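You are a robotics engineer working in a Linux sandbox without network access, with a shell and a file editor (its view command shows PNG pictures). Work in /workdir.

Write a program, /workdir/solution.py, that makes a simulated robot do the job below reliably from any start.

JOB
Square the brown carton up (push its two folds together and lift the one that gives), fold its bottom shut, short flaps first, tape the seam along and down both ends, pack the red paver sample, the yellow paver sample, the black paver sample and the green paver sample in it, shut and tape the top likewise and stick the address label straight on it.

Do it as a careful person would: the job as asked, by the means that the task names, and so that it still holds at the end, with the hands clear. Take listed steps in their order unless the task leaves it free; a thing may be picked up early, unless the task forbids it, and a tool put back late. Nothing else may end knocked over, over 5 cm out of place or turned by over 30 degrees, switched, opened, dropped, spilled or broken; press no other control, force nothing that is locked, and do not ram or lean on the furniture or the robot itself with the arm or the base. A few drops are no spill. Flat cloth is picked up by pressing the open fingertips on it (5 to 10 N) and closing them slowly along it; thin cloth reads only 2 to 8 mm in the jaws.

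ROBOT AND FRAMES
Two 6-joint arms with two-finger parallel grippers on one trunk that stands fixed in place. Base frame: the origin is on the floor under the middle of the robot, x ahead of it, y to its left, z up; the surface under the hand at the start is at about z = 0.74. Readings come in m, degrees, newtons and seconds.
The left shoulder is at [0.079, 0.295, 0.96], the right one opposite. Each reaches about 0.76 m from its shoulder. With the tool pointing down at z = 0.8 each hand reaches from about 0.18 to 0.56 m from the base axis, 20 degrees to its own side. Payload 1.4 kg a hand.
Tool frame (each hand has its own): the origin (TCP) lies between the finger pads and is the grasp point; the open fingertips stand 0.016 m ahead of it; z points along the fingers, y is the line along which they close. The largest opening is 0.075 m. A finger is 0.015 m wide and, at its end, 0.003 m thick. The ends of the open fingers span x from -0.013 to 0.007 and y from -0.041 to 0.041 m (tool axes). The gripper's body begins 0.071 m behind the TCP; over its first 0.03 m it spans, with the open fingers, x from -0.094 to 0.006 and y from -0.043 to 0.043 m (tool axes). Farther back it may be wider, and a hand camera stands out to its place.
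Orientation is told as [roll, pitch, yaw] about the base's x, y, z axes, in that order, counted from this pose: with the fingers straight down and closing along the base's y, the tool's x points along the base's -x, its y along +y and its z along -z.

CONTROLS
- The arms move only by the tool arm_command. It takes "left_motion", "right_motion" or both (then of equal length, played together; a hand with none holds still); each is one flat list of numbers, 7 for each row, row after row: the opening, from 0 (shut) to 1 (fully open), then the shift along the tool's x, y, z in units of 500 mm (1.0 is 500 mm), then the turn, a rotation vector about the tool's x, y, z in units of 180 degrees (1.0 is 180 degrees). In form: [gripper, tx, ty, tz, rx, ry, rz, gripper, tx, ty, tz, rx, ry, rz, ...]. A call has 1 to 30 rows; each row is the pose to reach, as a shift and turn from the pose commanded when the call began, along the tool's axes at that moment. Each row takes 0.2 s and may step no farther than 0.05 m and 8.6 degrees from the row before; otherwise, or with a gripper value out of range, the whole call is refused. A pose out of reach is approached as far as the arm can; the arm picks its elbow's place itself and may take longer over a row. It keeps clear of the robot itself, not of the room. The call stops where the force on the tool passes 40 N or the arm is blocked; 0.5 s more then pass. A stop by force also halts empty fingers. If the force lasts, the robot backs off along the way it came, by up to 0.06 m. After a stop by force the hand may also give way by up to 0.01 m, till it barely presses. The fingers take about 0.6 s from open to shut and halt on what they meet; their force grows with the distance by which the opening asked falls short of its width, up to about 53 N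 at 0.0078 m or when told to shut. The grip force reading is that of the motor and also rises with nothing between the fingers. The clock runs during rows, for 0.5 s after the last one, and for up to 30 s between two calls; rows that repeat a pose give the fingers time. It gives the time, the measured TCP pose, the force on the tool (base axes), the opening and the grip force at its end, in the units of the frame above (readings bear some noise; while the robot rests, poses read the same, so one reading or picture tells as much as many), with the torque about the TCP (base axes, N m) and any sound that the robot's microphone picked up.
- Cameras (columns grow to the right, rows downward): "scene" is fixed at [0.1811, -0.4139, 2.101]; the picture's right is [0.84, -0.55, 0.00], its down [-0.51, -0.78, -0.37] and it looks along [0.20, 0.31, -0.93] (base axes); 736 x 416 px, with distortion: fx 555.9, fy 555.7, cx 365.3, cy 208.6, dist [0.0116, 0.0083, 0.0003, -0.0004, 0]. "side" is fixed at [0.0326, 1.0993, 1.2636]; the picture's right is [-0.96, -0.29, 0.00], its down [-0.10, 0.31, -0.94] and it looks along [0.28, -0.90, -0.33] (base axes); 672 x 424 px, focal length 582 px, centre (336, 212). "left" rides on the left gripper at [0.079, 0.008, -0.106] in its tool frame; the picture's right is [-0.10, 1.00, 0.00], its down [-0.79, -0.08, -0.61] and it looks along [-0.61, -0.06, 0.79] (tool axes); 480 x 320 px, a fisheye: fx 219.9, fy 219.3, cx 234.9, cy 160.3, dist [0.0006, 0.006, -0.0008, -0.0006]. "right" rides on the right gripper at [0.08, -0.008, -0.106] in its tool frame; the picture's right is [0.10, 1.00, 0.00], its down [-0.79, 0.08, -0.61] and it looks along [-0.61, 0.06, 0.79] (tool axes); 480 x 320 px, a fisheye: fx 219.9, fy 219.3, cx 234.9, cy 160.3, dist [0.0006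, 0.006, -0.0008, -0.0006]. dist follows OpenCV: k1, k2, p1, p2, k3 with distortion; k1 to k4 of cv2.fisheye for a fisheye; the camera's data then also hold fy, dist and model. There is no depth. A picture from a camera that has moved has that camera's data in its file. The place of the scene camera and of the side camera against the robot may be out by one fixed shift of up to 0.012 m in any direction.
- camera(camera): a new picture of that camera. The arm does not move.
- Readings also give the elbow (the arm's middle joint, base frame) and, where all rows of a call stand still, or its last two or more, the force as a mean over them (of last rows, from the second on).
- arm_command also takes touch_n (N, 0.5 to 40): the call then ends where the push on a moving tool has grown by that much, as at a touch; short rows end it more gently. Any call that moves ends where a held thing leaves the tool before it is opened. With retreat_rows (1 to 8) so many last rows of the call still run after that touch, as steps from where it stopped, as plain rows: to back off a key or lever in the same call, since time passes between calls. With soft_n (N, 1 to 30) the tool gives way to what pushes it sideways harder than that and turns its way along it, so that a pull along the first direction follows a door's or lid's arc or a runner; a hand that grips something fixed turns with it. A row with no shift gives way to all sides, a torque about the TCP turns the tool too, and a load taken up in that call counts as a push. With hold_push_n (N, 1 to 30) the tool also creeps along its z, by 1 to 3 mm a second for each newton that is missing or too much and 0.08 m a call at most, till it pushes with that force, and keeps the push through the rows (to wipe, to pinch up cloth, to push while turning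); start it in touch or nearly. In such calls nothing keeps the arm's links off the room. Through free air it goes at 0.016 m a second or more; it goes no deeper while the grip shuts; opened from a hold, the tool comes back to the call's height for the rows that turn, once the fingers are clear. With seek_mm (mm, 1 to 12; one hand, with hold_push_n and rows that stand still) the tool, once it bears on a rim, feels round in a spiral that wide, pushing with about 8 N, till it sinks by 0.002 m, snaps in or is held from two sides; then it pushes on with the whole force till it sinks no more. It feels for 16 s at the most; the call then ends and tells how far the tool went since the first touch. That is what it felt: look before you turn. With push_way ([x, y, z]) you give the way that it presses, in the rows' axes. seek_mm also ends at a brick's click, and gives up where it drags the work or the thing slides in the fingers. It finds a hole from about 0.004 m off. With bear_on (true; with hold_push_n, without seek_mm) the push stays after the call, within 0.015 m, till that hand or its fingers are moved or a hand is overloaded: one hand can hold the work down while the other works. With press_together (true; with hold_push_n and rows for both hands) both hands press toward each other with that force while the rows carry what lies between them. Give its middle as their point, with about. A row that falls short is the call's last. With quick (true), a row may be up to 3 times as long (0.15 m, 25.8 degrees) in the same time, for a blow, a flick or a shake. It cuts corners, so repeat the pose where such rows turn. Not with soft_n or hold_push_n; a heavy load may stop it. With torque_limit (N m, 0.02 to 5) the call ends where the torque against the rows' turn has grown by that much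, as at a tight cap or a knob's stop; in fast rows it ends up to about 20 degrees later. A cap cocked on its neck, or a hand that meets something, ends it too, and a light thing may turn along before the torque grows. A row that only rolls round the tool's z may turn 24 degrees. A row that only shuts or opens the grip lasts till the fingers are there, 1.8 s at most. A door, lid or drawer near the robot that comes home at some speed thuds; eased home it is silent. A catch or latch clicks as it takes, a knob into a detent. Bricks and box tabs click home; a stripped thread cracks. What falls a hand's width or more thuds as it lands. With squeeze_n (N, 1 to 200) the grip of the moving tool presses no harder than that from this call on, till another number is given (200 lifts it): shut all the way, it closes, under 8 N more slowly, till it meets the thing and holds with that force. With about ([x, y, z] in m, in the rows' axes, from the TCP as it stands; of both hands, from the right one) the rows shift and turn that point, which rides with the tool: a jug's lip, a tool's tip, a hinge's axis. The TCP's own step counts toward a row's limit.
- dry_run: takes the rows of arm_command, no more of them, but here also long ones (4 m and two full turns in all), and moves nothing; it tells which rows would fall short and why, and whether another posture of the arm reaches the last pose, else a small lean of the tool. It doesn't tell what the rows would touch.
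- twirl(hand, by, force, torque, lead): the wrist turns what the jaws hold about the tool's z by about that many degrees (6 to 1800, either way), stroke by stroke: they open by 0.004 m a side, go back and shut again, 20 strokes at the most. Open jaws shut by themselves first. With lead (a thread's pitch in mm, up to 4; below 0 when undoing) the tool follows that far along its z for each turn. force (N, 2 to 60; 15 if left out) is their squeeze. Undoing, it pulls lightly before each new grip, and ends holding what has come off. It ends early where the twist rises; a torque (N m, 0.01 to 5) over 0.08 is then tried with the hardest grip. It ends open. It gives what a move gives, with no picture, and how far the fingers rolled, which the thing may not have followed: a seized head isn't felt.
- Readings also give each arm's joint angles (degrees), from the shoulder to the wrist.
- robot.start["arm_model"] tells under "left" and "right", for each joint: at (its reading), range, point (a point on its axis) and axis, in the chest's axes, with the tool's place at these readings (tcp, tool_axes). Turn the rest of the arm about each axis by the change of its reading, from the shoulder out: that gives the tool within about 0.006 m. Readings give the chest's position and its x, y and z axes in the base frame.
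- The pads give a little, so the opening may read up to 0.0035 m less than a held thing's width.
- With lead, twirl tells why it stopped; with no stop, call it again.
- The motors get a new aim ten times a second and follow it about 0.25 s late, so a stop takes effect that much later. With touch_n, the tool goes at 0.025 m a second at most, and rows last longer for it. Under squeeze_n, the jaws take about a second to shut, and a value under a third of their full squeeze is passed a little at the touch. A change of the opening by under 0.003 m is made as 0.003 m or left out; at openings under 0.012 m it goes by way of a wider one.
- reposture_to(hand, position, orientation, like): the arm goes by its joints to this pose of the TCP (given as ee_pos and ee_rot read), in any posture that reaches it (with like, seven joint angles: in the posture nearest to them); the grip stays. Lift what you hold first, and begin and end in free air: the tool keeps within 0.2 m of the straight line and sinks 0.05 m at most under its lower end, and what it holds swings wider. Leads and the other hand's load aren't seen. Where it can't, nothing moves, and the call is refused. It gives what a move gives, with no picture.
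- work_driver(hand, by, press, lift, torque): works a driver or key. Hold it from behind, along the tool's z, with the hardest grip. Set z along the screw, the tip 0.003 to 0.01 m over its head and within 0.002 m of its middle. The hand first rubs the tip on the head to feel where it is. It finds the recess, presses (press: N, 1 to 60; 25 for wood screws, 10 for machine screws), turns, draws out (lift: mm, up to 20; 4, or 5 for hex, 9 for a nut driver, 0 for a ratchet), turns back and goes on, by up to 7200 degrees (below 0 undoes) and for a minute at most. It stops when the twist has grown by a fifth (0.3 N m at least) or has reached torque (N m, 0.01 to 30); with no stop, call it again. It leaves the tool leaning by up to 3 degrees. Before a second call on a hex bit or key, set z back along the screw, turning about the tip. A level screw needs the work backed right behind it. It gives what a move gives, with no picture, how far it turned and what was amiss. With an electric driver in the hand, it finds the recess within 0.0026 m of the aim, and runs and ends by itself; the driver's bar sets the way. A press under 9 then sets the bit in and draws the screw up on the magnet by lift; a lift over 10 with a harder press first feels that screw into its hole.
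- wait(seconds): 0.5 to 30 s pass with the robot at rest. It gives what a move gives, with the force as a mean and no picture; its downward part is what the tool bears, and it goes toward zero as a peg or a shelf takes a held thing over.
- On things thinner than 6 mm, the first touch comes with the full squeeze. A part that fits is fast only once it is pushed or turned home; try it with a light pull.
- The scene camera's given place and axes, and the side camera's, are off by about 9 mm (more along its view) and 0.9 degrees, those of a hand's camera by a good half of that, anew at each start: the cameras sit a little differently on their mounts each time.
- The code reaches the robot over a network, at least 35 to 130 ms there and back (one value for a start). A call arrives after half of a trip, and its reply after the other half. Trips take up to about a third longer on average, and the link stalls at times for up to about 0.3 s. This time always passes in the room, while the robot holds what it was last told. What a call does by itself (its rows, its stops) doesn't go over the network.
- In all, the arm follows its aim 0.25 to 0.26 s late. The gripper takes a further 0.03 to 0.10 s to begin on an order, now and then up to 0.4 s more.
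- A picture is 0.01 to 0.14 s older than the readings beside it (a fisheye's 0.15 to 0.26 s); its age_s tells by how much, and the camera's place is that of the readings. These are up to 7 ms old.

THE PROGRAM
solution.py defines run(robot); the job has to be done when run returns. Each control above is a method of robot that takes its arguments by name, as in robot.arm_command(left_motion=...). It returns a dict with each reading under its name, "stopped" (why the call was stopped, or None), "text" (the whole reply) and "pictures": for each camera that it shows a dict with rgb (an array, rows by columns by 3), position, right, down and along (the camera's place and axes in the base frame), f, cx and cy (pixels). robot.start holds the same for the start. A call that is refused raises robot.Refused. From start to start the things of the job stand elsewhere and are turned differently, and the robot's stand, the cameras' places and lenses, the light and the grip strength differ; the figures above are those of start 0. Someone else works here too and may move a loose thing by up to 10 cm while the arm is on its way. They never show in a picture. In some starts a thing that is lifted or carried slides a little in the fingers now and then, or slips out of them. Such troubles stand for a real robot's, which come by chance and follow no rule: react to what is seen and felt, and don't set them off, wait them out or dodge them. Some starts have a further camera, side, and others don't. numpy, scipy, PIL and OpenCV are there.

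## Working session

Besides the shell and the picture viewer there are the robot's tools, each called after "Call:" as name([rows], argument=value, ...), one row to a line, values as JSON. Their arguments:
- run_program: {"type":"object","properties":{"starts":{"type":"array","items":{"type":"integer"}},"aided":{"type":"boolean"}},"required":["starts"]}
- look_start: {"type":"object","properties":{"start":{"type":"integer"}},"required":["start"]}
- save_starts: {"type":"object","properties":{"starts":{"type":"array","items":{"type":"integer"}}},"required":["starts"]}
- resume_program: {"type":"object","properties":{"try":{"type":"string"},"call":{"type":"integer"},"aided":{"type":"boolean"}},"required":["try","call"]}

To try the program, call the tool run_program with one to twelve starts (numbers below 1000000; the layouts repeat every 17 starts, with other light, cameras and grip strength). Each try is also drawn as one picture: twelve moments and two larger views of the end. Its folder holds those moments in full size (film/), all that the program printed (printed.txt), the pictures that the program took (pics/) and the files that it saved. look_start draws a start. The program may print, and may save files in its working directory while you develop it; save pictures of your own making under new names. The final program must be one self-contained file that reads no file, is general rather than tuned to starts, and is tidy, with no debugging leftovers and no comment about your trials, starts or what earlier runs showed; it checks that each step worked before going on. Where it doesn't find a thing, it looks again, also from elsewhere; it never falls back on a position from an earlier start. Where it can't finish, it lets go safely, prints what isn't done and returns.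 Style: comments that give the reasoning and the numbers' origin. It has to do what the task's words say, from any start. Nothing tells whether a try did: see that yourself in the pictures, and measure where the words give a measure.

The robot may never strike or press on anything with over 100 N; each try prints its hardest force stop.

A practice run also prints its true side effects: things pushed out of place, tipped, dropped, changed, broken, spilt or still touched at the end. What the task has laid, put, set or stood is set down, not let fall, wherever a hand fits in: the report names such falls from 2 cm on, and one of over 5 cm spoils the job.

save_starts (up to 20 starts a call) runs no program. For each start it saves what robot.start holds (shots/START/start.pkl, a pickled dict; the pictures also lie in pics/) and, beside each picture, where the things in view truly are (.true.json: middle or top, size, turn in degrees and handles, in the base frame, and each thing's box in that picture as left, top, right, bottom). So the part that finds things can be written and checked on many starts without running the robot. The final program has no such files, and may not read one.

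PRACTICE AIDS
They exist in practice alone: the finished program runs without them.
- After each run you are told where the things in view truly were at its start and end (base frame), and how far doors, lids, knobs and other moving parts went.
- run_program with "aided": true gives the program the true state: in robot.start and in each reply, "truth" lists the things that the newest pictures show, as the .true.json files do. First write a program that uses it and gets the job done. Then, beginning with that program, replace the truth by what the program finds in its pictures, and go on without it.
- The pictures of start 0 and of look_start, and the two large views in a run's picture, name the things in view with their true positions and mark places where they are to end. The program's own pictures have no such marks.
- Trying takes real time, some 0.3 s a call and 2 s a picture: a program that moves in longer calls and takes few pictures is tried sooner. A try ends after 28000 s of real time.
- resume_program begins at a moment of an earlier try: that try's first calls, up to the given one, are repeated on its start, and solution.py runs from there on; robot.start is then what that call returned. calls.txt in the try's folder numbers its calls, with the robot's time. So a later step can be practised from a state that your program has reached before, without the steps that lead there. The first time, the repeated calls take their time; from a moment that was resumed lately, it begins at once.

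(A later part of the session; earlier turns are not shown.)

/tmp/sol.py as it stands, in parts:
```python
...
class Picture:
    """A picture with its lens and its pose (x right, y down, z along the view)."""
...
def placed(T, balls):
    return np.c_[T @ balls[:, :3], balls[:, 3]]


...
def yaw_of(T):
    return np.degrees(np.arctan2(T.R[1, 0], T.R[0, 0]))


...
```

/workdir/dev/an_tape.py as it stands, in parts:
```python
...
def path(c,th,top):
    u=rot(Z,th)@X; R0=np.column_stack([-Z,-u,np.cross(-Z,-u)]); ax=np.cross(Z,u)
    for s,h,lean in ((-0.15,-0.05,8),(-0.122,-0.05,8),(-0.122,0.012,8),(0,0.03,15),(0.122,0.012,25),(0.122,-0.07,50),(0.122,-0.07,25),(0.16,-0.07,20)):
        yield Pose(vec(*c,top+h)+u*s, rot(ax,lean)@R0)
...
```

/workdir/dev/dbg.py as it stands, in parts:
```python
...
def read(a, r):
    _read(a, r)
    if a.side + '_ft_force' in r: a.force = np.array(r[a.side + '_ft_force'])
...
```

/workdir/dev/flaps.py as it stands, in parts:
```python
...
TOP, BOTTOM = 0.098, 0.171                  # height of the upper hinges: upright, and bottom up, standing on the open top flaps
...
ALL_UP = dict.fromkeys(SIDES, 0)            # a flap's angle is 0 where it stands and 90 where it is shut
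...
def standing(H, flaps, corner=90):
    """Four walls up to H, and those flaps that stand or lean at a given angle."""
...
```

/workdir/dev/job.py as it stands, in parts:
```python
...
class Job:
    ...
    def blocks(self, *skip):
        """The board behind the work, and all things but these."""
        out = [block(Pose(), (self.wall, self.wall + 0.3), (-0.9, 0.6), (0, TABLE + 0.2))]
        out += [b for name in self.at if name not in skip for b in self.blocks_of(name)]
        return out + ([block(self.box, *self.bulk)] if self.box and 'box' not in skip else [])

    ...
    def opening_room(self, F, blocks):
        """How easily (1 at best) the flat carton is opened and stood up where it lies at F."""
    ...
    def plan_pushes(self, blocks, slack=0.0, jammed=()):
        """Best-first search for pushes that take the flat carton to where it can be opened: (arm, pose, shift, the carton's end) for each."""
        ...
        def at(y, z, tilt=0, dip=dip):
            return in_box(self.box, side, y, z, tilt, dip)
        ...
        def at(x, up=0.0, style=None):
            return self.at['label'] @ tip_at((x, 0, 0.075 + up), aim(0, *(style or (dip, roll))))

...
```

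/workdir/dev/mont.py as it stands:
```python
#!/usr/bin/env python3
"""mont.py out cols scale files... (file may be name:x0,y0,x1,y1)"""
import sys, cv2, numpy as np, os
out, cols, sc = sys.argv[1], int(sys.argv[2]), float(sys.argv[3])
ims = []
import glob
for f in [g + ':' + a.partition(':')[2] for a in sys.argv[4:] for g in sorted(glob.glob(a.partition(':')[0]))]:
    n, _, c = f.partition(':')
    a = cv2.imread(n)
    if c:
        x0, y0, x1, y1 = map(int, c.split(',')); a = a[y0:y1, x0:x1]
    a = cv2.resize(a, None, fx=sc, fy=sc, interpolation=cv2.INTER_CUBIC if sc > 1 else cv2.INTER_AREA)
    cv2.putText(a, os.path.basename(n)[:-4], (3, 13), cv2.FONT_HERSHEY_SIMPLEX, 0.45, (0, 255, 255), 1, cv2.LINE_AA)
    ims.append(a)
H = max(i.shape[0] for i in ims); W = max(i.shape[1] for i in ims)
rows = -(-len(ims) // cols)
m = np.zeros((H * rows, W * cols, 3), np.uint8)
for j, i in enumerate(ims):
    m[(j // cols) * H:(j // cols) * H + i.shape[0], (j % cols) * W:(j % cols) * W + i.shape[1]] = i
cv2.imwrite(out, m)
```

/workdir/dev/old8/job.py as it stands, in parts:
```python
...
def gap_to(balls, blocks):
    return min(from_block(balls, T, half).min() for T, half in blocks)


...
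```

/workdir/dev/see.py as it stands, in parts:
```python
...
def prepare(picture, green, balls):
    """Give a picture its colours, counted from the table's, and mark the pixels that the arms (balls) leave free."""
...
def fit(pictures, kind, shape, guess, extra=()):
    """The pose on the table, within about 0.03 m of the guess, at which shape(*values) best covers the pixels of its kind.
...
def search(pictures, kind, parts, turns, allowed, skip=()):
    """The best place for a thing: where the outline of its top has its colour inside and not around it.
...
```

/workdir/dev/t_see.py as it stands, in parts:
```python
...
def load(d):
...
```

Call:
run_program(starts=[159,156], aided=true)

```text
start 159: the program ran to its end; ended at 297 s after 173 calls; force stops 0; side effects: sample carton back bottom is still touched; sample carton front bottom is still touched; picture: runs/095_start159/film.png
truly, at the start (base frame, m): brown carton middle [0.504, -0.159, 0.742], turned -110.0 degrees; paver sample middle [0.539, 0.231, 0.757], turned 59.0 degrees; brown carton inside top [0.464, -0.145, 0.818], turned -110.0 degrees; paver sample middle [0.411, 0.154, 0.757], turned -96.0 degrees; paver sample middle [0.396, 0.244, 0.757], turned 97.0 degrees; paver sample middle [0.548, 0.123, 0.757], turned 46.0 degrees; address label middle [0.693, 0.14, 0.815], turned -77.0 degrees; brown carton front bottom flap middle [0.423, -0.129, 0.742], turned to 0.0 degrees (shut 90.0, open 0.0); brown carton left bottom flap middle [0.439, -0.098, 0.748], turned to 0.0 degrees (shut 90.0, open 0.0); brown carton back bottom flap middle [0.371, -0.27, 0.751], turned to 0.0 degrees (shut 90.0, open 0.0); brown carton right bottom flap middle [0.362, -0.304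, 0.744], turned to -0.0 degrees (shut 90.0, open 0.0); brown carton left wall middle [0.516, -0.126, 0.748], turned to 2.0 degrees (shut 90.0, open 0.0); brown carton back wall middle [0.452, -0.3, 0.751], turned to 178.0 degrees (shut 90.0, open 0.0); brown carton right wall middle [0.44, -0.333, 0.744], turned to 2.0 degrees (shut 90.0, open 0.0); brown carton left top flap middle [0.593, -0.155, 0.748], turned to 0.0 degrees (shut 90.0, open 0.0); brown carton front top flap middle [0.585, -0.189, 0.742], turned to 0.0 degrees (shut 90.0, open 0.0)
truly, at the end (base frame, m): brown carton middle [0.35, -0.201, 0.863], turned -57.0 degrees; paver sample middle [0.539, 0.231, 0.757], turned 59.0 degrees; brown carton inside top [0.415, -0.159, 0.906], turned -57.0 degrees; paver sample middle [0.411, 0.154, 0.757], turned -96.0 degrees; paver sample middle [0.396, 0.244, 0.757], turned 97.0 degrees; paver sample middle [0.548, 0.123, 0.757], turned 46.0 degrees; address label middle [0.693, 0.14, 0.815], turned -77.0 degrees; brown carton left bottom flap middle [0.375, -0.1, 0.908], turned to 90.0 degrees (shut 90.0, open 0.0); brown carton left wall middle [0.356, -0.067, 0.864], turned to 88.3 degrees (shut 90.0, open 0.0); brown carton front bottom flap middle [0.382, -0.18, 0.911], turned to 90.3 degrees (shut 90.0, open 0.0); brown carton back bottom flap middle [0.45, -0.142, 0.912], turned to 90.3 degrees (shut 90.0, open 0.0); brown carton right bottom flap middle [0.457, -0.222, 0.908], turned to 90.0 degrees (shut 90.0, open 0.0); brown carton right wall middle [0.477, -0.255, 0.864], turned to 88.3 degrees (shut 90.0, open 0.0); brown carton back wall middle [0.482, -0.121, 0.864], turned to 91.7 degrees (shut 90.0, open 0.0); brown carton left top flap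 middle [0.356, -0.067, 0.781], turned to 1.1 degrees (shut 90.0, open 0.0); brown carton front top flap middle [0.355, -0.198, 0.777], turned to 7.4 degrees (shut 90.0, open 0.0)
truly, parts that move: brown carton front bottom flap turns from 90 (shut) to 0 (open) degrees: 0 at the start, -1.1 to 90.4 on the way, 90.3 at the end; brown carton left bottom flap turns from 90 (shut) to 0 (open) degrees: 0 at the start, -1.4 to 128 on the way, 90 at the end; brown carton back bottom flap turns from 90 (shut) to 0 (open) degrees: 0 at the start, -13.5 to 90.3 on the way, 90.3 at the end; brown carton right bottom flap turns from 90 (shut) to 0 (open) degrees: -0 at the start, -0 to 115.7 on the way, 90 at the end; brown carton left wall turns from 90 (shut) to 0 (open) degrees: 2 at the start, 2 to 135 on the way, 88.3 at the end; brown carton back wall turns from 90 (shut) to 0 (open) degrees: 178 at the start, 45 to 178 on the way, 91.7 at the end; brown carton right wall turns from 90 (shut) to 0 (open) degrees: 2 at the start, 2 to 135 on the way, 88.3 at the end; brown carton left top flap turns from 90 (shut) to 0 (open) degrees: 0 at the start, 0 to 1.8 on the way, 1.1 at the end
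done to 5

start 156: the program ran to its end; ended at 151 s after 82 calls; force stops 0; side effects: none; picture: runs/095_start156/film.png
truly, at the start (base frame, m): brown carton middle [0.377, -0.113, 0.742], turned -6.0 degrees; paver sample middle [0.397, 0.194, 0.757], turned -162.0 degrees; brown carton inside top [0.373, -0.155, 0.818], turned -6.0 degrees; paver sample middle [0.285, 0.099, 0.757], turned -66.0 degrees; paver sample middle [0.301, 0.272, 0.757], turned 157.0 degrees; paver sample middle [0.383, 0.074, 0.757], turned 174.0 degrees; address label middle [0.532, 0.138, 0.815], turned -114.0 degrees; brown carton left top flap middle [0.351, -0.027, 0.748], turned to 0.0 degrees (shut 90.0, open 0.0); brown carton left wall middle [0.342, -0.109, 0.748], turned to 2.0 degrees (shut 90.0, open 0.0); brown carton front top flap middle [0.386, -0.027, 0.742], turned to 0.0 degrees (shut 90.0, open 0.0); brown carton left bottom flap middle [0.334, -0.191, 0.748], turned to 0.0 degrees (shut 90.0, open 0.0); brown carton front bottom flap middle [0.369, -0.199, 0.742], turned to 0.0 degrees (shut 90.0, open 0.0); brown carton back top flap middle [0.535, -0.042, 0.751], turned to 0.0 degrees (shut 90.0, open 0.0); brown carton back wall middle [0.527, -0.128, 0.751], turned to 178.0 degrees (shut 90.0, open 0.0); brown carton back bottom flap middle [0.518, -0.214, 0.751], turned to 0.0 degrees (shut 90.0, open 0.0); label feeder middle [0.556, 0.127, 0.777], turned -114.0 degrees
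truly, at the end (base frame, m): paver sample middle [0.397, 0.194, 0.757], turned -162.0 degrees; brown carton inside top [0.324, -0.19, 0.818], turned -26.0 degrees; paver sample middle [0.285, 0.099, 0.757], turned -66.0 degrees; paver sample middle [0.301, 0.272, 0.757], turned 157.0 degrees; paver sample middle [0.442, 0.303, 0.757], turned -123.0 degrees; address label middle [0.532, 0.138, 0.815], turned -114.0 degrees; brown carton back top flap middle [0.515, -0.141, 0.751], turned to 0.5 degrees (shut 90.0, open 0.0); brown carton back wall middle [0.477, -0.219, 0.751], turned to 178.0 degrees (shut 90.0, open 0.0); brown carton front top flap middle [0.381, -0.075, 0.742], turned to 0.0 degrees (shut 90.0, open 0.0); brown carton left top flap middle [0.348, -0.063, 0.748], turned to 0.0 degrees (shut 90.0, open 0.0); brown carton back bottom flap middle [0.439, -0.296, 0.751], turned to 0.0 degrees (shut 90.0, open 0.0); brown carton right bottom flap middle [0.472, -0.308, 0.744], turned to -0.0 degrees (shut 90.0, open 0.0); label feeder middle [0.556, 0.127, 0.777], turned -114.0 degrees; brown carton left wall middle [0.311, -0.137, 0.748], turned to 2.0 degrees (shut 90.0, open 0.0); brown carton front bottom flap middle [0.304, -0.23, 0.742], turned to 0.0 degrees (shut 90.0, open 0.0); leaflet middle [0.748, -0.267, 0.873], turned -94.0 degrees
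truly, parts that move: brown carton left top flap turns from 90 (shut) to 0 (open) degrees: 0 at the start, 0 to 0 on the way, 0 at the end; brown carton left wall turns from 90 (shut) to 0 (open) degrees: 2 at the start, 2 to 2 on the way, 2 at the end; brown carton front top flap turns from 90 (shut) to 0 (open) degrees: 0 at the start, 0 to 0 on the way, 0 at the end; brown carton left bottom flap turns from 90 (shut) to 0 (open) degrees: 0 at the start, 0 to 0 on the way, 0 at the end; brown carton front bottom flap turns from 90 (shut) to 0 (open) degrees: 0 at the start, 0 to 0 on the way, 0 at the end; brown carton back top flap turns from 90 (shut) to 0 (open) degrees: 0 at the start, 0 to 0.5 on the way, 0.5 at the end; brown carton back wall turns from 90 (shut) to 0 (open) degrees: 178 at the start, 178 to 178 on the way, 178 at the end; brown carton back bottom flap turns from 90 (shut) to 0 (open) degrees: 0 at the start, 0 to 0 on the way, 0 at the end
FAILED 2 square the carton up ['square_up:725', 'pop:676', 'slide_carton:660'] Failed('cannot push the flat carton to where it can be opened')
```

```bash
cd /workdir; python dev/show.py 095_start159 "STEP 4" 75 | cut -c1-200 | grep -v snap; python dev/show.py 095_start156 "STEP 2" 20 | cut -c1-200; cat > dev/d_156.py <<'E'
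import sys, pickle, time; sys.path.insert(0, '/workdir/dev')
from job import *
j = pickle.load(open('/workdir/runs/095_start156/ck_crash.pkl', 'rb'))[1]
f = lambda T: '(%.3f %.3f %.0f)' % (*T.p[:2], yaw_of(T))
print(j.edge, j.wall, j.end, {k: f(v) for k, v in j.at.items()}, f(j.flat_spot), f(j.spot))
b = j.blocks('carton')
print(j.opening_room(j.flat_spot, b), j.opening_room(j.at['carton'], b), gap_to(placed(j.at['carton'], SHEET), b + [PLATFORM]), [round(gap_to(placed(j.at['carton'], SHEET), [x]), 3) for x in b + [PLATFORM]])
t = time.time(); print([(a.side, f(e)) for a, T, s, e in j.plan_pushes(b, 0.025)], time.time() - t)
E
python dev/d_156.py
```

```text
/workdir/runs/095_start159
[87|180] === STEP 4 fold the bottom shut short
[88|182] SR:809 l e[-3 -4 3] F[-8 0 -4] w52.7
[90|182] FIT see_box:226 guess (.426 -.168 -55) got (.432 -.172 -57) [. 73.] share .97 true (.435 -.174 -55) ([.362, -.197, .864], -55.0, 9
[91|183] pinch_flap:792 l e[-1 -1 -12] F[4 -1 0] w52.7
[92|185] pinch_flap:792 l e[-1 -1 -9] F[5 -1 0] w52.7
[93|186] pinch_flap:793 l e[-1 -1 -9] F[4 -1 1] w2.5
[94|191] SR:815 r e[-4 -2 3] F[-3 -3 -2]
[95|192] SR:815 r e[2 1 -5] F[1 1 0]
[96|194] SR:816 r e[0 -1 -6] F[1 2 -1]
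[97|195] SR:816 r e[2 0 -3] F[1 0 -1]
[98|198] SR:817 r e[5 0 0] F[5 1 2]
[99|200] SR:819 r e[5 -4 2] F[2 0 5]
[100|202] SR:821 r e[-1 -1 4] F[0 0 1]
[101|204] SR:827 r e[-3 0 -9] F[0 2 -3] w71.2
[102|206] press_right_flap:836 r e[-1 -6 -2] F[0 1 5] w71.4
[103|208] press_right_flap:843 r e[6 -3 -9] F[0 2 2] w46.4
[104|209] SR:829 l e[-2 0 -9] F[1 -1 0] w22.7 r e[6 -3 -9] F[0 0 2] w46.4
[105|211] SR:830 l e[2 0 3] F[-1 0 -1] w22.7 r e[6 -4 -9] F[0 1 3] w46.4
[106|214] SL:849 l e[-1 -2 -4] F[3 0 2] r e[6 -4 -9] F[0 1 2] w46.4
[107|214] FIT see_box:226 guess (.422 -.151 -57) got (.419 -.154 -57) [-. 9.] share .98 true (.425 -.157 -56) ([.36, -.196, .864], -56.0,
[108|216] SL:852 l e[-2 -1 -2] F[-1 -1 -2] r e[6 -4 -9] F[-1 1 2] w46.4
[109|218] SL:853 l e[-2 2 -1] F[-1 -1 0] r e[6 -4 -9] F[0 1 2] w46.4
[110|219] SL:853 l e[0 -2 1] F[0 0 1] r e[6 -4 -9] F[0 0 2] w46.4
[111|221] SL:856 l e[-2 1 1] F[-2 0 1] r e[2 -4 -9] F[3 2 3] w46.4
[112|222] SL:856 l e[-2 1 1] F[-7 0 2] r e[1 -4 -9] F[2 0 1] w46.6
[113|224] SL:856 l e[-2 1 -1] F[-7 0 2] r e[1 -4 -9] F[4 -1 2] w46.8
[114|225] SL:856 l e[-1 0 2] F[-4 -1 3] r e[2 -4 -9] F[4 4 5] w46.8
[115|227] SL:856 l e[4 0 4] F[-1 -1 4] lag40 r e[3 -4 -9] F[0 0 2] w46.8
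[116|228] SL:856 l e[-4 -2 -9] F[2 0 3] lag53 r e[4 -5 -9] F[1 3 2] w46.6
[117|231] SL:860 l e[1 -1 -5] F[3 1 1] r e[4 -5 -9] F[1 2 3] w46.4 | .425 -.157 -57 z864 lw88 rbf114 lbf61
[119|232] checkpoint 05 call 119 real 638
[119|232] === STEP 5 fold the bottom shut long
[120|236] bend_near_flap:869 l e[1 1 -6] F[2 -1 0] w59.6 r e[4 -5 -9] F[1 3 4] w46.4
[122|236] FIT see_box:226 guess (.419 -.154 -57) got (.417 -.157 -57) [-3. 9.] share .99 true (.425 -.157 -57) ([.36, -.197, .864], -56.0,
[123|239] bend_near_flap:871 l e[-1 1 2] F[0 1 1] w59.6 r e[4 -5 -9] F[2 3 4] w46.4
[124|241] bend_near_flap:873 l e[-4 0 -6] F[-2 -2 8] w40.5 lag77 r e[4 -5 -9] F[0 3 4] w46.4
[125|246] bend_near_flap:874 l e[-1 -6 3] F[-1 -2 12] w40.3 lag73 r e[4 -5 -9] F[2 2 3] w46.6
[126|246] FIT see_box:226 guess (.417 -.157 -57) got (.420 -.154 -57) [-. 9.] share .98 true (.425 -.156 -57) ([.359, -.195, .864], -57.0,
[127|249] take_over_near_flap:890 l e[-1 -6 3] F[-1 -2 10] w40.3 lag73 r e[0 1 1] F[-1 -1 -1] w63.6 | .425 -.156 -57 z864 lw87 rbf82 lbf104 fbf35
[129|251] take_over_near_flap:892 l e[-5 -6 -3] F[0 -2 10] w18.3 lag58 r e[-2 0 1] F[0 -2 -1] | .425 -.153 -57 z863 lw87 rbf86 lbf98 fbf60
[131|253] take_over_near_flap:893 l e[-5 -5 -3] F[-2 -1 10] w18.1 lag58 r e[-1 -1 0] F[0 -1 0] | .425 -.153 -57 z863 lw87 rbf86 lbf98 fbf60
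[133|254] take_over_near_flap:893 l e[-5 -6 -3] F[0 0 10] w18.1 lag58 r e[0 -1 0] F[0 0 0] | .425 -.153 -57 z863 lw87 rbf86 lbf98 fbf60
[135|257] take_over_near_flap:895 l e[-2 -2 -1] F[-1 -1 2] w18.1 r e[4 1 0] F[2 -1 7] | .428 -.152 -56 z864 lw87 rbf87 lbf97 fbf64 ftf-3
[137|259] take_over_near_flap:898 l e[-1 -2 -2] F[1 0 -1] w30.0 r e[5 1 0] F[0 -2 8] | .428 -.152 -56 z864 lw87 rbf87 lbf91 fbf64
[139|261] take_over_near_flap:899 l e[0 1 -2] F[0 0 -1] w30.0 r e[4 2 -2] F[0 -1 6] | .430 -.151 -57 z864 lw88 rbf88 lbf89 fbf75 ftf-3
[141|263] take_over_near_flap:901 r e[9 8 5] F[0 0 11] lag72 | .428 -.152 -57 z864 lw88 rbf90 lbf90 fbf90
[143|266] fold_far_flap:936 l e[-1 0 4] F[2 1 1] w52.1 r e[9 8 5] F[-1 1 12] lag72 | .428 -.152 -57 z864 lw88 rbf90 lbf90 fbf90
[146|266] FIT see_box:226 guess (.420 -.154 -57) got (.423 -.150 -57) [-3. 9.] share .99 true (.428 -.152 -57) ([.363, -.192, .864], -57.0,
[147|267] pinch_flap:792 l e[1 -1 -9] F[9 2 4] w52.1 r e[9 8 5] F[0 0 10] lag72
[148|269] pinch_flap:792 l e[-1 -2 -12] F[5 1 0] w52.1 r e[9 8 6] F[0 0 11] lag72
[149|271] pinch_flap:793 l e[-1 0 -11] F[9 2 0] w2.7 r e[9 8 6] F[1 1 11] lag72
[150|276] fold_far_flap:938 l e[-3 1 4] F[-5 -1 8] w2.9 r e[9 8 7] F[0 0 12] lag73 | .416 -.161 -58 z866 lw89 rbf90 lbf90 fbf90 Kbf66
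[152|278] fold_far_flap:939 l e[-1 1 -7] F[1 0 1] w2.7 r e[8 6 5] F[-1 1 11] lag70 | .418 -.160 -57 z864 lw88 rbf90 lbf90 fbf90 Kbf37 ftf6
[154|279] fold_far_flap:940 l e[-1 1 -7] F[2 0 -1] w22.7 r e[8 6 5] F[-1 0 12] lag70 | .418 -.160 -57 z864 lw88 rbf90 lbf90 fbf90 Kbf33 ftf6
[156|281] fold_far_flap:941 l e[1 -2 -3] F[-1 0 -1] w22.7 r e[8 6 5] F[-1 0 11] lag70 | .418 -.160 -57 z864 lw88 rbf90 lbf90 fbf90 Kbf33 ftf6
[158|284] fold_far_flap:944 l e[-1 -2 -4] F[-1 0 -2] w49.8 r e[8 6 5] F[0 0 12] lag70 | .418 -.160 -57 z864 lw88 rbf90 lbf90 fbf90 Kbf33 ftf6
[160|286] fold_far_flap:945 l e[-6 2 1] F[-5 0 12] w49.8 lag99 r e[7 6 5] F[-1 1 12] lag70 | .415 -.161 -57 z864 lw88 rbf90 lbf90 fbf90 Kbf88
[162|286] FIT see_box:226 guess (.423 -.150 -57) got (.410 -.159 -58) [-. 9.] share .99 true (.415 -.161 -57) ([.35, -.201, .863], -57.0,
[163|289] fold_far_flap:949 l e[-2 -1 -9] F[1 0 -1] w49.8 r e[7 6 5] F[0 0 13] lag70 | .416 -.161 -57 z864 lw88 rbf90 lbf90 fbf90 Kbf46 ftf7
[165|291] fold_far_flap:944 l e[-3 -1 -6] F[1 -2 0] w49.8 r e[7 6 5] F[1 1 11] lag70 | .417 -.160 -57 z864 lw88 rbf90 lbf90 fbf90 Kbf46 ftf7
[167|294] fold_far_flap:945 l e[-9 -1 1] F[-5 1 17] w49.8 lag97 r e[7 6 5] F[1 0 13] lag70 | .416 -.161 -57 z864 lw88 rbf90 lbf90 fbf90 Kbf90
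[169|294] FIT see_box:226 guess (.410 -.159 -58) got (.411 -.158 -58) [-. 9.] share 1.00 true (.416 -.161 -57) ([.35, -.201, .863], -57.0,
[170|296] fold_far_flap:952 l e[-10 -2 1] F[-3 -1 15] w49.8 lag97 r e[0 -1 0] F[1 1 -1] | .416 -.161 -57 z864 lw88 rbf90 lbf90 fbf90 Kbf90 ftf8 | .416 -.161 -57 z864 lw88 rbf90 lbf90 fbf90 Kbf90 ftf8
[173|297] checkpoint 06 call 173 real 881
[173|297] end real 881
/workdir/runs/095_start156
[74|135] === STEP 2 square the carton up
[75|135] SEE carton True (0.374 -0.111 -6) err[-3, 2]), 0, 'tilt', 0) share 0.99
[76|143] slide_carton:653 r e[-1 2 6] F[2 2 0]
[77|148] slide_carton:653 r e[-2 -2 -6] F[2 0 -2]
[78|148] SEE carton True (0.338 -0.151 -26) err[-5, 1]), 0, 'tilt', 0) share 0.98
[78|148] rkdir/dev/harness.py", line 76, in run |  lw2
[82|148] end real 378
0.16800000000000004 0.6400000000000005 0.40600000000000075 {'label': '(0.528 0.138 -24)', 'carton': '(0.338 -0.151 -26)', 'red': '(0.394 0.196 105)', 'yellow': '(0.281 0.100 26)', 'black': '(0.299 0.274 71)', 'green': '(0.441 0.305 147)', 'gun': '(0.389 -0.573 39)'} (0.430 -0.190 -92) (0.405 -0.145 -55)
0.9756122190502783 -9.0 0.013738614889087175 [np.float64(0.014), np.float64(0.156), np.float64(0.19), np.float64(0.169), np.float64(0.065), np.float64(0.223), np.float64(0.303), np.float64(0.23), np.float64(0.202), np.float64(0.015)]
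[] 2.059856653213501
```

```bash
cd /workdir && python dev/mont.py v/a.png 3 2.4 "runs/094_start159/pics/141_scene.png:290,160,560,380" "runs/094_start159/pics/151_scene.png:290,160,560,380" "runs/094_start159/pics/163_scene.png:290,160,560,380" "runs/094_start159/pics/175_scene.png:290,160,560,380" "runs/094_start159/pics/152_left.png:60,0,330,220"; ls runs/094_start159/film; cat > dev/d_159.py <<'E'
import sys, pickle, json; sys.path.insert(0, '/workdir/dev')
from job import *
j = pickle.load(open('/workdir/runs/095_start159/ck_06.pkl', 'rb'))[1]
f = lambda T: '(%.3f %.3f %.0f)' % (*T.p[:2], yaw_of(T))
print(j.edge, f(j.spot))
B = j.spot
for n, flaps in ((123, {**ALL_UP, 'right': 105}), (136, {**ALL_UP, 'right': 105}), (141, {**ALL_UP, 'near': 42}), (151, {'far': 0}), (163, {}), (167, {}), (171, {}), (175, {})):
    d = '/workdir/runs/094_start159/pics/%d_scene' % n
    p = Picture(dict(json.load(open(d + '.json')), rgb=cv2.imread(d + '.png')[..., ::-1].copy())); p.pose = j.rig.scene_pose
    prepare(p, j.green['scene'], np.array([[0, 0, 0, 0.01]]))
    for _ in range(2): r = fit([p], 'card', lambda: standing(BOTTOM, flaps, 90), B); B = r.pose
    print(n, f(B), r.share)
E
python dev/d_159.py; cat dev/flaps.py
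```

```text
00_0s.png
01_20s.png
02_46s.png
03_88s.png
04_103s.png
05_128s.png
06_159s.png
07_180s.png
08_213s.png
09_257s.png
10_288s.png
11_326s.png
0.31600000000000017 (0.420 -0.145 -55)
123 (0.419 -0.152 -57) 0.8701638
136 (0.419 -0.153 -58) 0.85969394
141 (0.407 -0.133 -58) 0.7660693
151 (0.425 -0.147 -58) 0.75641197
163 (0.410 -0.159 -58) 0.7913041
167 (0.405 -0.163 -58) 0.7814663
171 (0.406 -0.164 -58) 0.7783539
175 (0.406 -0.163 -59) 0.7731283
from plan import *

# ======== The things, measured ========
#
# The box's frame: on the table under its middle, x along the seam toward the right end, y toward the far wall, z up.
# The flat carton's frame: under the middle of its lower left wall, x from the left fold to the right one, the bottom flaps at -y.
# The gun's frame: on the table under its roller, x from the handle toward the roller; it lies on its side.
# The label's frame: under its middle, x into the feeder.

LONG, WIDE, FLAP = 0.112, 0.0766, 0.075     # half length and half width to the walls' middles; a flap's depth
TOP, BOTTOM = 0.098, 0.171                  # height of the upper hinges: upright, and bottom up, standing on the open top flaps
SIDES = {'right': 0, 'far': 90, 'left': 180, 'near': -90}
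ALL_UP = dict.fromkeys(SIDES, 0)            # a flap's angle is 0 where it stands and 90 where it is shut
PAVERS = ('red', 'yellow', 'black', 'green')


def brick(x, y, z):
    return np.array([(a, b, c) for a in x for b in y for c in z])


def drum(x, y, r, z):
    return np.array([(x + r * np.cos(a), y + r * np.sin(a), z) for a in np.arange(16) * np.pi / 8])


# What is to be seen of each thing, as convex parts.
PAVER = [brick((-0.0375, 0.0375), (-0.0225, 0.0225), (0, 0.035))]
LABEL = [brick((-0.057, 0.057), (-0.038, 0.038), (0.075,))]                                     # on top of its feeder
GUN = [drum(-0.105, 0.06, 0.037, 0.055), brick((-0.295, -0.164), (0.022, 0.044), (0.013, 0.045))]      # its red hub and handle
FLAT = [brick((-0.11, 0.26), (-0.124, 0.124), (0, 0.007))]

PAVER_FOOT = outline((-0.0375, 0.0375), (-0.0225, 0.0225))
SHEET = outline((-0.11, 0.26), (-0.124, 0.124))
BOX_FOOT = outline((-LONG, LONG), (-WIDE, WIDE))
ROLLER = Pose((0, 0, 0.029))
GUN_MIDDLE = vec(-0.12, 0.045, 0.029)       # its centre of mass
GUN_BALLS = placed(ROLLER, np.array([(0, 0, z, 0.013) for z in (-0.014, 0.014)]                 # roller, tape roll, handle and head
                                    + [(-0.105 + 0.03 * np.cos(a), 0.06 + 0.03 * np.sin(a), 0, 0.03) for a in np.arange(8) * np.pi / 4]
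                                    + [(x, 0.033, 0, 0.018) for x in np.linspace(-0.28, -0.17, 5)]
                                    + [(-0.04, 0.018, z, 0.018) for z in (-0.012, 0.012)]))


def on_table(x, y, yaw):
    return Pose((x, y, TABLE), rot(Z, yaw))


def yaw_of(T):
    return np.degrees(np.arctan2(T.R[1, 0], T.R[0, 0]))


def hinge(side, angle, H):
    """Frame on a flap's hinge at the height H, z up the flap; at angle 0 it has the box's axes."""
    turn = Pose(R=rot(Z, SIDES[side]))
    return turn @ Pose((LONG if side in ('left', 'right') else WIDE, 0, H), rot(Y, -angle)) @ turn.inv()


def lying(corner):
    """The opened carton on its wall, in the flat carton's frame; corner is the angle at its left fold."""
    a = np.radians(np.clip(corner, 2, 110))
    floor = brick((-LONG, LONG), (-0.124, 0.124), (0,))
    return [np.r_[floor, floor + 2 * WIDE * vec(np.cos(a), 0, np.sin(a))]]


def standing(H, flaps, corner=90):
    """Four walls up to H, and those flaps that stand or lean at a given angle."""
    skew = np.array([[1, 0, 0], [np.cos(np.radians(corner)), np.sin(np.radians(corner)), 0], [0, 0, 1]])
    parts = []
    for side, turn in SIDES.items():
        out, across = (LONG, WIDE) if turn % 180 == 0 else (WIDE, LONG)
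        R = rot(Z, turn)
        parts.append(brick((out - 0.0015, out + 0.0015), (-across, across), (0, H)) @ R.T)
        if side in flaps:
            parts.append(hinge(side, flaps[side], H) @ (brick((-0.0015, 0.0015), (0.003 - across, across - 0.003), (0, FLAP)) @ R.T))
    return [p @ skew for p in (parts if flaps else [np.concatenate(parts)])]
```

View /workdir/v/a.png

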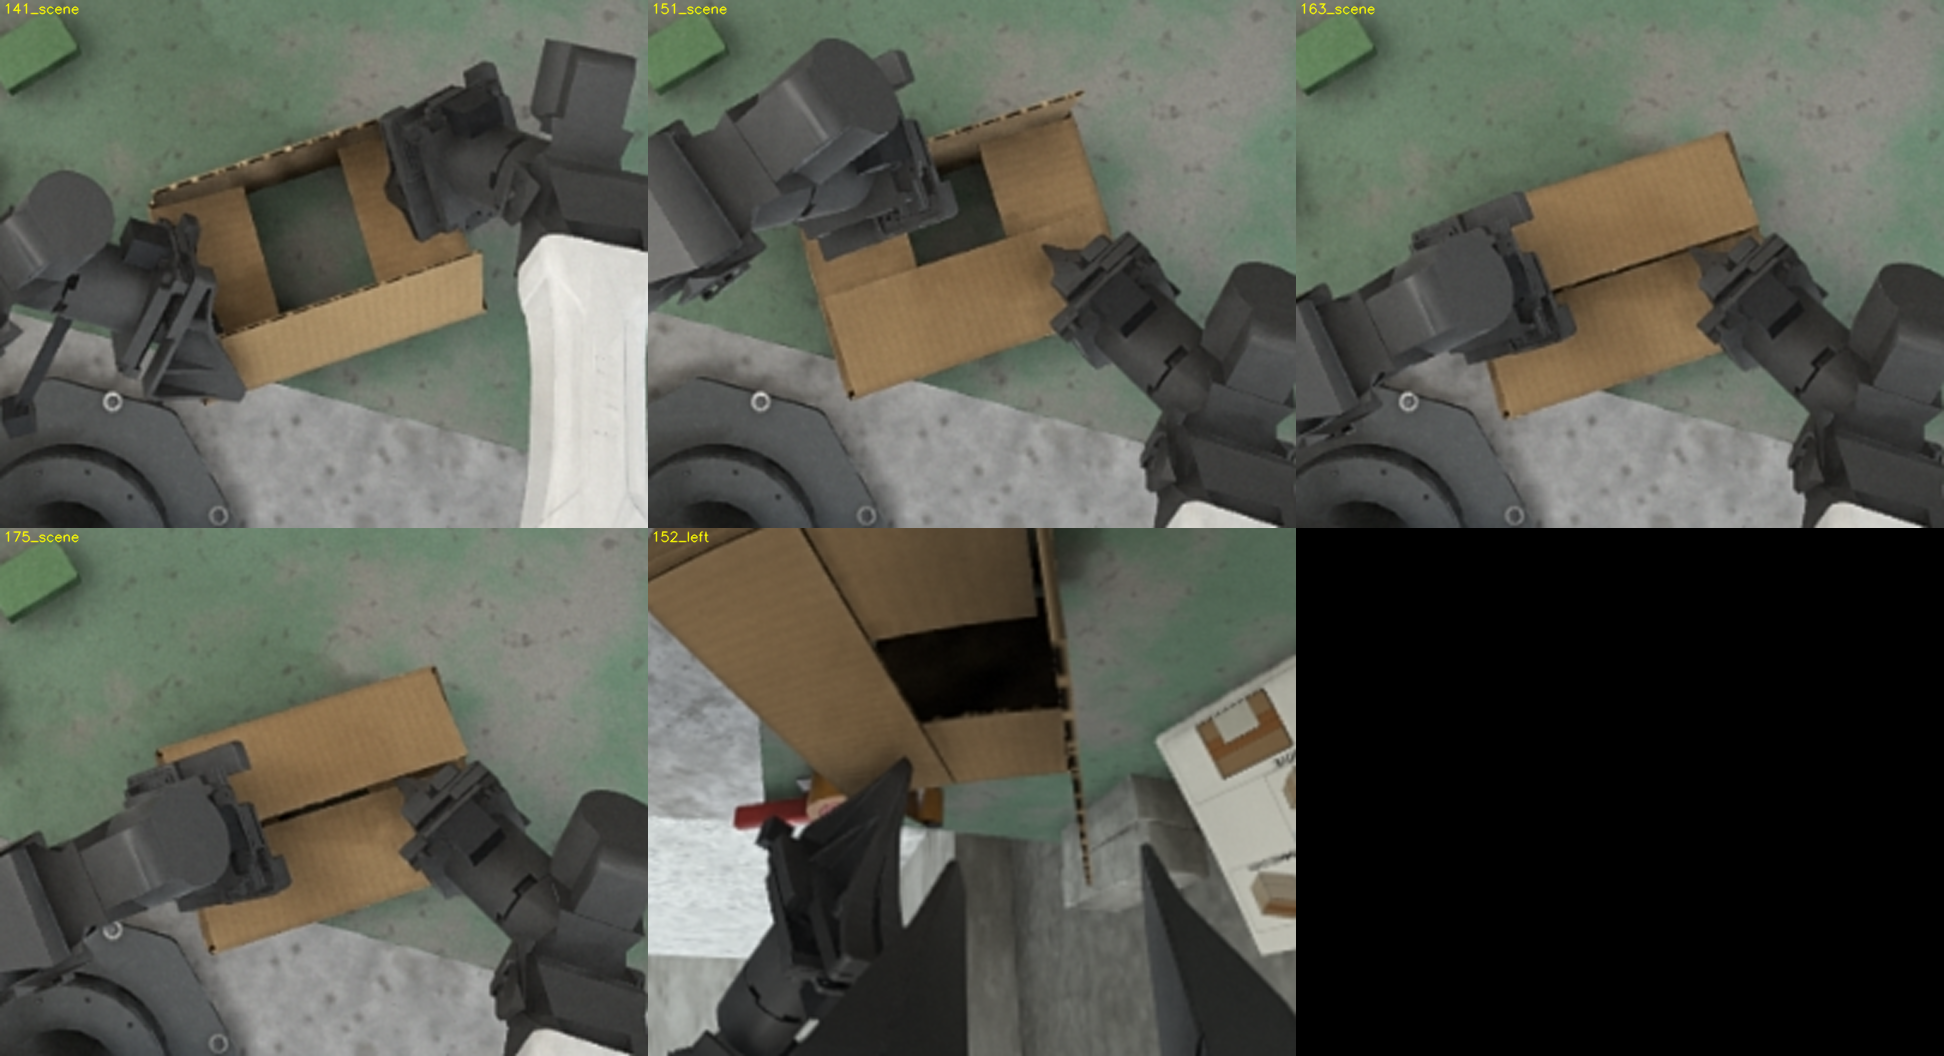

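```bash
cd /workdir && cat > dev/d_far.py <<'E'
import glob, re, numpy as np
for f in sorted(glob.glob('/workdir/runs/0[89]*/log.txt')):
    t = open(f).read()
    for sec in re.split(r'=== STEP', t):
        if ' long' not in sec[:40]: continue
        L = sec.split('\n'); k = [i for i, l in enumerate(L) if 'fold_far_flap' in l]
        if not k: continue
        fits = [re.search(r'got \(([-\d.]+) ([-\d.]+) (-?\d+)\)', l) for l in L[k[0]:] if 'FIT' in l]
        P = np.array([[float(x) for x in m.groups()] for m in fits if m])
        e = re.search(r'r e\[ *(-?\d+) +(-?\d+) +(-?\d+)\]', L[k[0]]); e2 = re.search(r'r e\[ *(-?\d+) +(-?\d+) +(-?\d+)\]', L[k[-2]])
        if len(P) < 2 or not e or not e2: continue
        a = np.radians(P[0, 2]); d = P[1:, :2] - P[0, :2]
        print(f.split('/')[-2][:3] + f.split('/')[-2][9:], 'B' if 'bottom' in sec[:40] else 'T', 'slide', np.round(1000 * (d @ [-np.sin(a), np.cos(a)])).astype(int), 'ey', e.group(2), e2.group(2), end=' | ')
E
python dev/d_far.py; echo; grep -n "PLATFORM =" -B2 -A2 dev/*.py | grep -v old | head; cat dev/plan.py
```

```text
08170 B slide [-5] ey 6 5 | 08170 T slide [-2] ey 4 3 | 08286 B slide [-11 -11] ey 6 5 | 08286 T slide [-1] ey 6 5 | 08287 B slide [-5] ey 8 7 | 08288 B slide [-5] ey 7 6 | 08289 B slide [-3] ey 6 6 | 08289 T slide [-1] ey 5 5 | 08290 B slide [-4] ey 7 6 | 08292 B slide [-3] ey 10 9 | 08292 T slide [-1] ey 10 10 | 08298 B slide [-6 -7 -6] ey 8 7 | 08298 T slide [0] ey 6 5 | 08299 B slide [-20 -24] ey 5 3 | 08299 T slide [0] ey 3 3 | 083102 B slide [-5] ey 8 7 | 083102 T slide [-2] ey 4 4 | 083103 B slide [-12 -11] ey 6 5 | 083103 T slide [1] ey 4 4 | 083104 B slide [-9 -6] ey 8 7 | 083105 B slide [-15 -14] ey 7 6 | 083107 B slide [-7] ey 6 5 | 083107 T slide [1] ey 4 3 | 083108 B slide [-13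  -9] ey 8 7 | 083109 B slide [-4] ey 8 8 | 083109 T slide [1] ey 5 5 | 083112 B slide [-4] ey 9 9 | 083115 B slide [-3] ey 8 8 | 090121 B slide [-8] ey 6 4 | 090121 T slide [0] ey 5 5 | 090122 B slide [-16 -19] ey 5 3 | 090123 B slide [-4] ey 8 7 | 090123 T slide [-2] ey 6 5 | 090127 B slide [-13 -13] ey 3 2 | 090127 T slide [0] ey 2 2 | 090128 B slide [-4] ey 7 6 | 090128 T slide [1] ey 7 7 | 090129 B slide [-16 -13] ey 8 7 | 090129 T slide [-7] ey 8 7 | 090130 B slide [-6] ey 5 4 | 090131 B slide [-8] ey 1 0 | 090132 B slide [-12 -10] ey 8 7 | 090132 T slide [0] ey 4 5 | 090133 B slide [-6] ey 6 5 | 090133 T slide [1] ey 3 3 | 090134 B slide [-6] ey 5 4 | 090135 B slide [-11 -11] ey 7 5 | 090135 T slide [1] ey 1 1 | 092147 B slide [-15 -18 -18] ey 7 5 | 092152 B slide [-13 -16] ey 6 5 | 095159 B slide [-16 -14] ey 8 -1 | 
dev/plan.py-1-from shape import *
dev/plan.py-2-
dev/plan.py:3:PLATFORM = (Pose((0.02, 0, 0.70)), vec(0.15, 0.6, 0.20))        # the stand that carries the arms
dev/plan.py-4-
dev/plan.py-5-
--
dev/sol_v1.py-770-
dev/sol_v1.py-771-
dev/sol_v1.py:772:PLATFORM = (Pose((0.02, 0, 0.70)), vec(0.15, 0.6, 0.20))        # the stand that carries the arms
dev/sol_v1.py-773-
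from shape import *

PLATFORM = (Pose((0.02, 0, 0.70)), vec(0.15, 0.6, 0.20))        # the stand that carries the arms


def body_balls(arm, Q):
    """Centres (postures x balls x 3) and radii of the hand, its load and the two long links."""
    p, R, P, _ = arm.kin.chain(np.atleast_2d(Q) + arm.offset)
    hand = np.r_[hand_balls(arm.opening * 0.075), arm.carried]
    t = np.linspace(0.15, 1, 6)[:, None]
    links = [P[:, [i]] + t * (P[:, [i + 1]] - P[:, [i]]) for i in (1, 2)]
    centres = np.concatenate([p[:, None] + hand[:, :3] @ R.transpose(0, 2, 1), *links], 1)
    return arm.base @ centres, np.r_[hand[:, 3], [0.042] * 12]


def apart(arm, Q, other, P):
    """Room between the arms in postures Q and P (one, or as many), beyond the 0.144 m between links that the robot's own guard insists on."""
    (C, r), (D, s) = body_balls(arm, Q), body_balls(other, P)
    r, s = (np.r_[x[:-12] + 0.01, [0.072] * 12] for x in (r, s))
    d2 = (C * C).sum(-1)[..., None] + (D * D).sum(-1)[:, None] - 2 * C @ D.transpose(0, 2, 1)
    return (np.sqrt(np.maximum(d2, 0)) - s - r[:, None]).min((1, 2))


def clearance(arm, Q, blocks, other=None, floor=True):
    """For each posture, the gap to the table, the blocks and the other arm. Without floor, the fingers may touch the table."""
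    C, r = body_balls(arm, Q)
    gap = C[..., 2] - TABLE + (0 if floor else 0.05 * (r < 0.01) + 0.01)
    for T, half in blocks + [PLATFORM]:
        gap = np.minimum(gap, from_block(C, T, half))
    gap = (gap - r).min(-1)
    return np.minimum(gap, apart(arm, Q, other, other.q)) if other else gap


def ease(arm, poses, blocks, margin=20.0, room=0.025):
    """1 where the arm has its margin to the joint limits and room to the blocks at all poses; below 0 where it cannot be there."""
    Q = [arm.kin.inverse(arm.base.inv() @ T) for T in poses]
    if any(q is None for q in Q):
        return -9.0
    Q = np.array(Q) - arm.offset
    joints = arm.kin.room(Q).min() / margin
    return min(joints, 1.0, clearance(arm, Q, blocks, floor=False).min() / room) if joints > 0 else joints


def route(arm, T, blocks, other, risk, room=0.028):
    """Joint-space corners of a way to T that keeps room from everything, less only near its two ends. A fast hand trails by up to 0.02 m.
    With a load, each stretch of the way counts longer by the risk(arm, points) of a fall from there."""
    q0, q1 = arm.reach(arm.goal), arm.reach(T)
    ends = clearance(arm, [q0, q1], blocks, other)
    ends = np.minimum(0.7 * ends, ends) - 0.002
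    levers = np.radians(vec(0.4, 0.45, 0.35, 0.25, 0.2, 0.1))       # metres that a degree of each joint moves the hand

    def far(a, b):
        return np.linalg.norm((a - b) * levers, axis=-1)

    def free(a, b):
        Q = np.linspace(a, b, int(far(a, b) / 0.012) + 2)
        need = np.minimum(room, np.minimum(ends[0] + 0.15 * far(Q, q0), ends[1] + 0.15 * far(Q, q1)))
        return (clearance(arm, Q, blocks, other) >= need).all()

    def cost(a, b):
        if not arm.load[0]:
            return far(a, b)
        Q = np.linspace(a, b, 10, axis=-2)
        p, R, _, _ = arm.kin.chain(Q.reshape(-1, 6) + arm.offset)
        return far(a, b) * (1 + risk(arm, arm.base @ (p + R @ arm.load[1])).reshape(Q.shape[:-1]).mean(-1))

    direct = free(q0, q1)
    if direct and cost(q0, q1) < 1.2 * far(q0, q1) + 0.01:
        return [q1]
    # Corners to try: the two ends lifted or drawn back, the straight way with the shoulder raised, and random postures round it.
    backed = [arm.joints_for(E.along(0, 0, -back).shifted(0, 0, up)) for E in (arm.goal, T) for back in (0, 0.06) for up in (0.06, 0.12, 0.2)]
    backed = [q for q in backed if q is not None] + [q - lift * np.eye(6)[1] for q in np.linspace(q0, q1, 7) for lift in (10, 20, 32)]
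    rng, n = np.random.default_rng(0), 900
    V = q0 + np.clip(rng.uniform(-0.3, 1.3, (n, 1)), 0, 1) * (q1 - q0) + rng.normal(0, 1, (n, 6)) * rng.choice([6, 12, 25], (n, 1))
    V = np.concatenate([np.reshape(backed, (-1, 6)), V])
    keep = (arm.kin.room(V) > 4) & (clearance(arm, V, blocks, other) > room)
    rank = (cost(V, q0) + cost(V, q1)) * (np.arange(len(V)) >= len(backed))
    V = V[keep][np.argsort(rank[keep])][:150]
    outs, ins = (np.reshape([v for v in V if free(q, v)], (-1, 6)) for q in (q0, q1))
    total = cost(q0, outs)[:, None] + cost(outs[:, None], ins) + cost(ins, q1)
    order = np.argsort(total, axis=None)
    for i, j in (divmod(k, len(ins)) for k in (*order[:150], *order[150::9])):
        if direct and total[i, j] > cost(q0, q1):
            break
        if free(outs[i], ins[j]):
            return [outs[i], ins[j], q1] if far(outs[i], ins[j]) else [outs[i], q1]
    if direct:
        return [q1]
    if room > 0.012:
        return route(arm, T, blocks, other, risk, room / 2)
    raise Failed('the %s hand finds no free way' % arm.side)


def free_path(arm, T, blocks, other, risk):
    path = []
    for q in route(arm, T, blocks, other, risk):
        path += arm.swing(arm.pose_of(q), path[-1] if path else None)
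    return path[:-1] + [T]
```

```bash
cd /workdir; cat dev/d_plat.py | head -30; ls runs/095_start156/ runs/095_start156/pics | tr '\n' ' '; python dev/mont.py v/a.png 3 0.9 start0/pics/000_side.png runs/095_start156/*fail*.png
```

```text
from dry import *
bot = Bot(pickle.load(open('/workdir/shots/9/start.pkl', 'rb'))); j = Dry(bot); L, R = j.rig.arms
for x, y in ((0.39, -0.14), (0.41, -0.14), (0.40, -0.16)):
  j.box = on_table(x, y, -55)
  for a, T in ((L, j.on_box(fork(BOTTOM, 48))), (L, j.on_box(fork(TOP, 48))), (L, j.on_box(pinch('far', 70, TOP))), (R, j.on_box(Pose((-0.22, 0, TOP - 0.03), rot(Y, -40) @ GUN_UP) @ ROLLER.inv() @ GRIP_B))):
    C, r = body_balls(a, a.joints_for(T)); d = from_block(np.c_[C[0], r], *PLATFORM); i = d.argmin()
    print(x, y, a.side, i, len(r), C[0, i].round(3), r[i], d[i].round(3), a.joints_for(T).round())
runs/095_start156/: calls.txt ck_01.key ck_01.pkl ck_02.key ck_02.pkl ck_crash.pkl film film.png log.txt p004__scene.pk p004__scene.png p006__left.pk p006__left.png p007__right.pk p007__right.png p009__left.pk p009__left.png p010__right.pk p010__right.png p012__left.pk p012__left.png p013__right.pk p013__right.png p015__left.pk p015__left.png p016__right.pk p016__right.png p018__left.pk p018__left.png p019__right.pk p019__right.png p021__left.pk p021__left.png p022__right.pk p022__right.png p024__left.pk p024__left.png p025__right.pk p025__right.png p027__left.pk p027__left.png p028__right.pk p028__right.png p030__left.pk p030__left.png p031__right.pk p031__right.png p034__scene.pk p034__scene.png p036__scene.pk p036__scene.png p037__left.pk p037__left.png p051__scene.pk p051__scene.png p052__left.pk p052__left.png p055__scene.pk p055__scene.png p056__right.pk p056__right.png p071__scene.pk p071__scene.png p072__right.pk p072__right.png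 p073_end01_scene.pk p073_end01_scene.png p075__scene.pk p075__scene.png p078__scene.pk p078__scene.png p079_fail_scene.pk p079_fail_scene.png p080_fail_side.pk p080_fail_side.png p081_fail_left.pk p081_fail_left.png p082_fail_right.pk p082_fail_right.png pics printed.txt solution.py trace.txt  runs/095_start156/pics: 000_left.json 000_left.png 000_right.json 000_right.png 000_scene.json 000_scene.png 000_side.json 000_side.png 005_scene.json 005_scene.png 007_left.json 007_left.png 008_right.json 008_right.png 011_left.json 011_left.png 012_right.json 012_right.png 014_left.json 014_left.png 015_right.json 015_right.png 018_left.json 018_left.png 019_right.json 019_right.png 021_left.json 021_left.png 022_right.json 022_right.png 025_left.json 025_left.png 026_right.json 026_right.png 029_left.json 029_left.png 030_right.json 030_right.png 032_left.json 032_left.png 033_right.json 033_right.png 036_left.json 036_left.png 037_right.json 037_right.png 042_scene.json 042_scene.png 045_scene.json 045_scene.png 046_left.json 046_left.png 064_scene.json 064_scene.png 065_left.json 065_left.png 069_scene.json 069_scene.png 070_right.json 070_right.png 088_scene.json 088_scene.png 089_right.json 089_right.png 090_scene.json 090_scene.png 092_scene.json 092_scene.png 096_scene.json 096_scene.png 097_scene.json 097_scene.png 098_side.json 098_side.png 099_left.json 099_left.png 100_right.json 100_right.png 
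```

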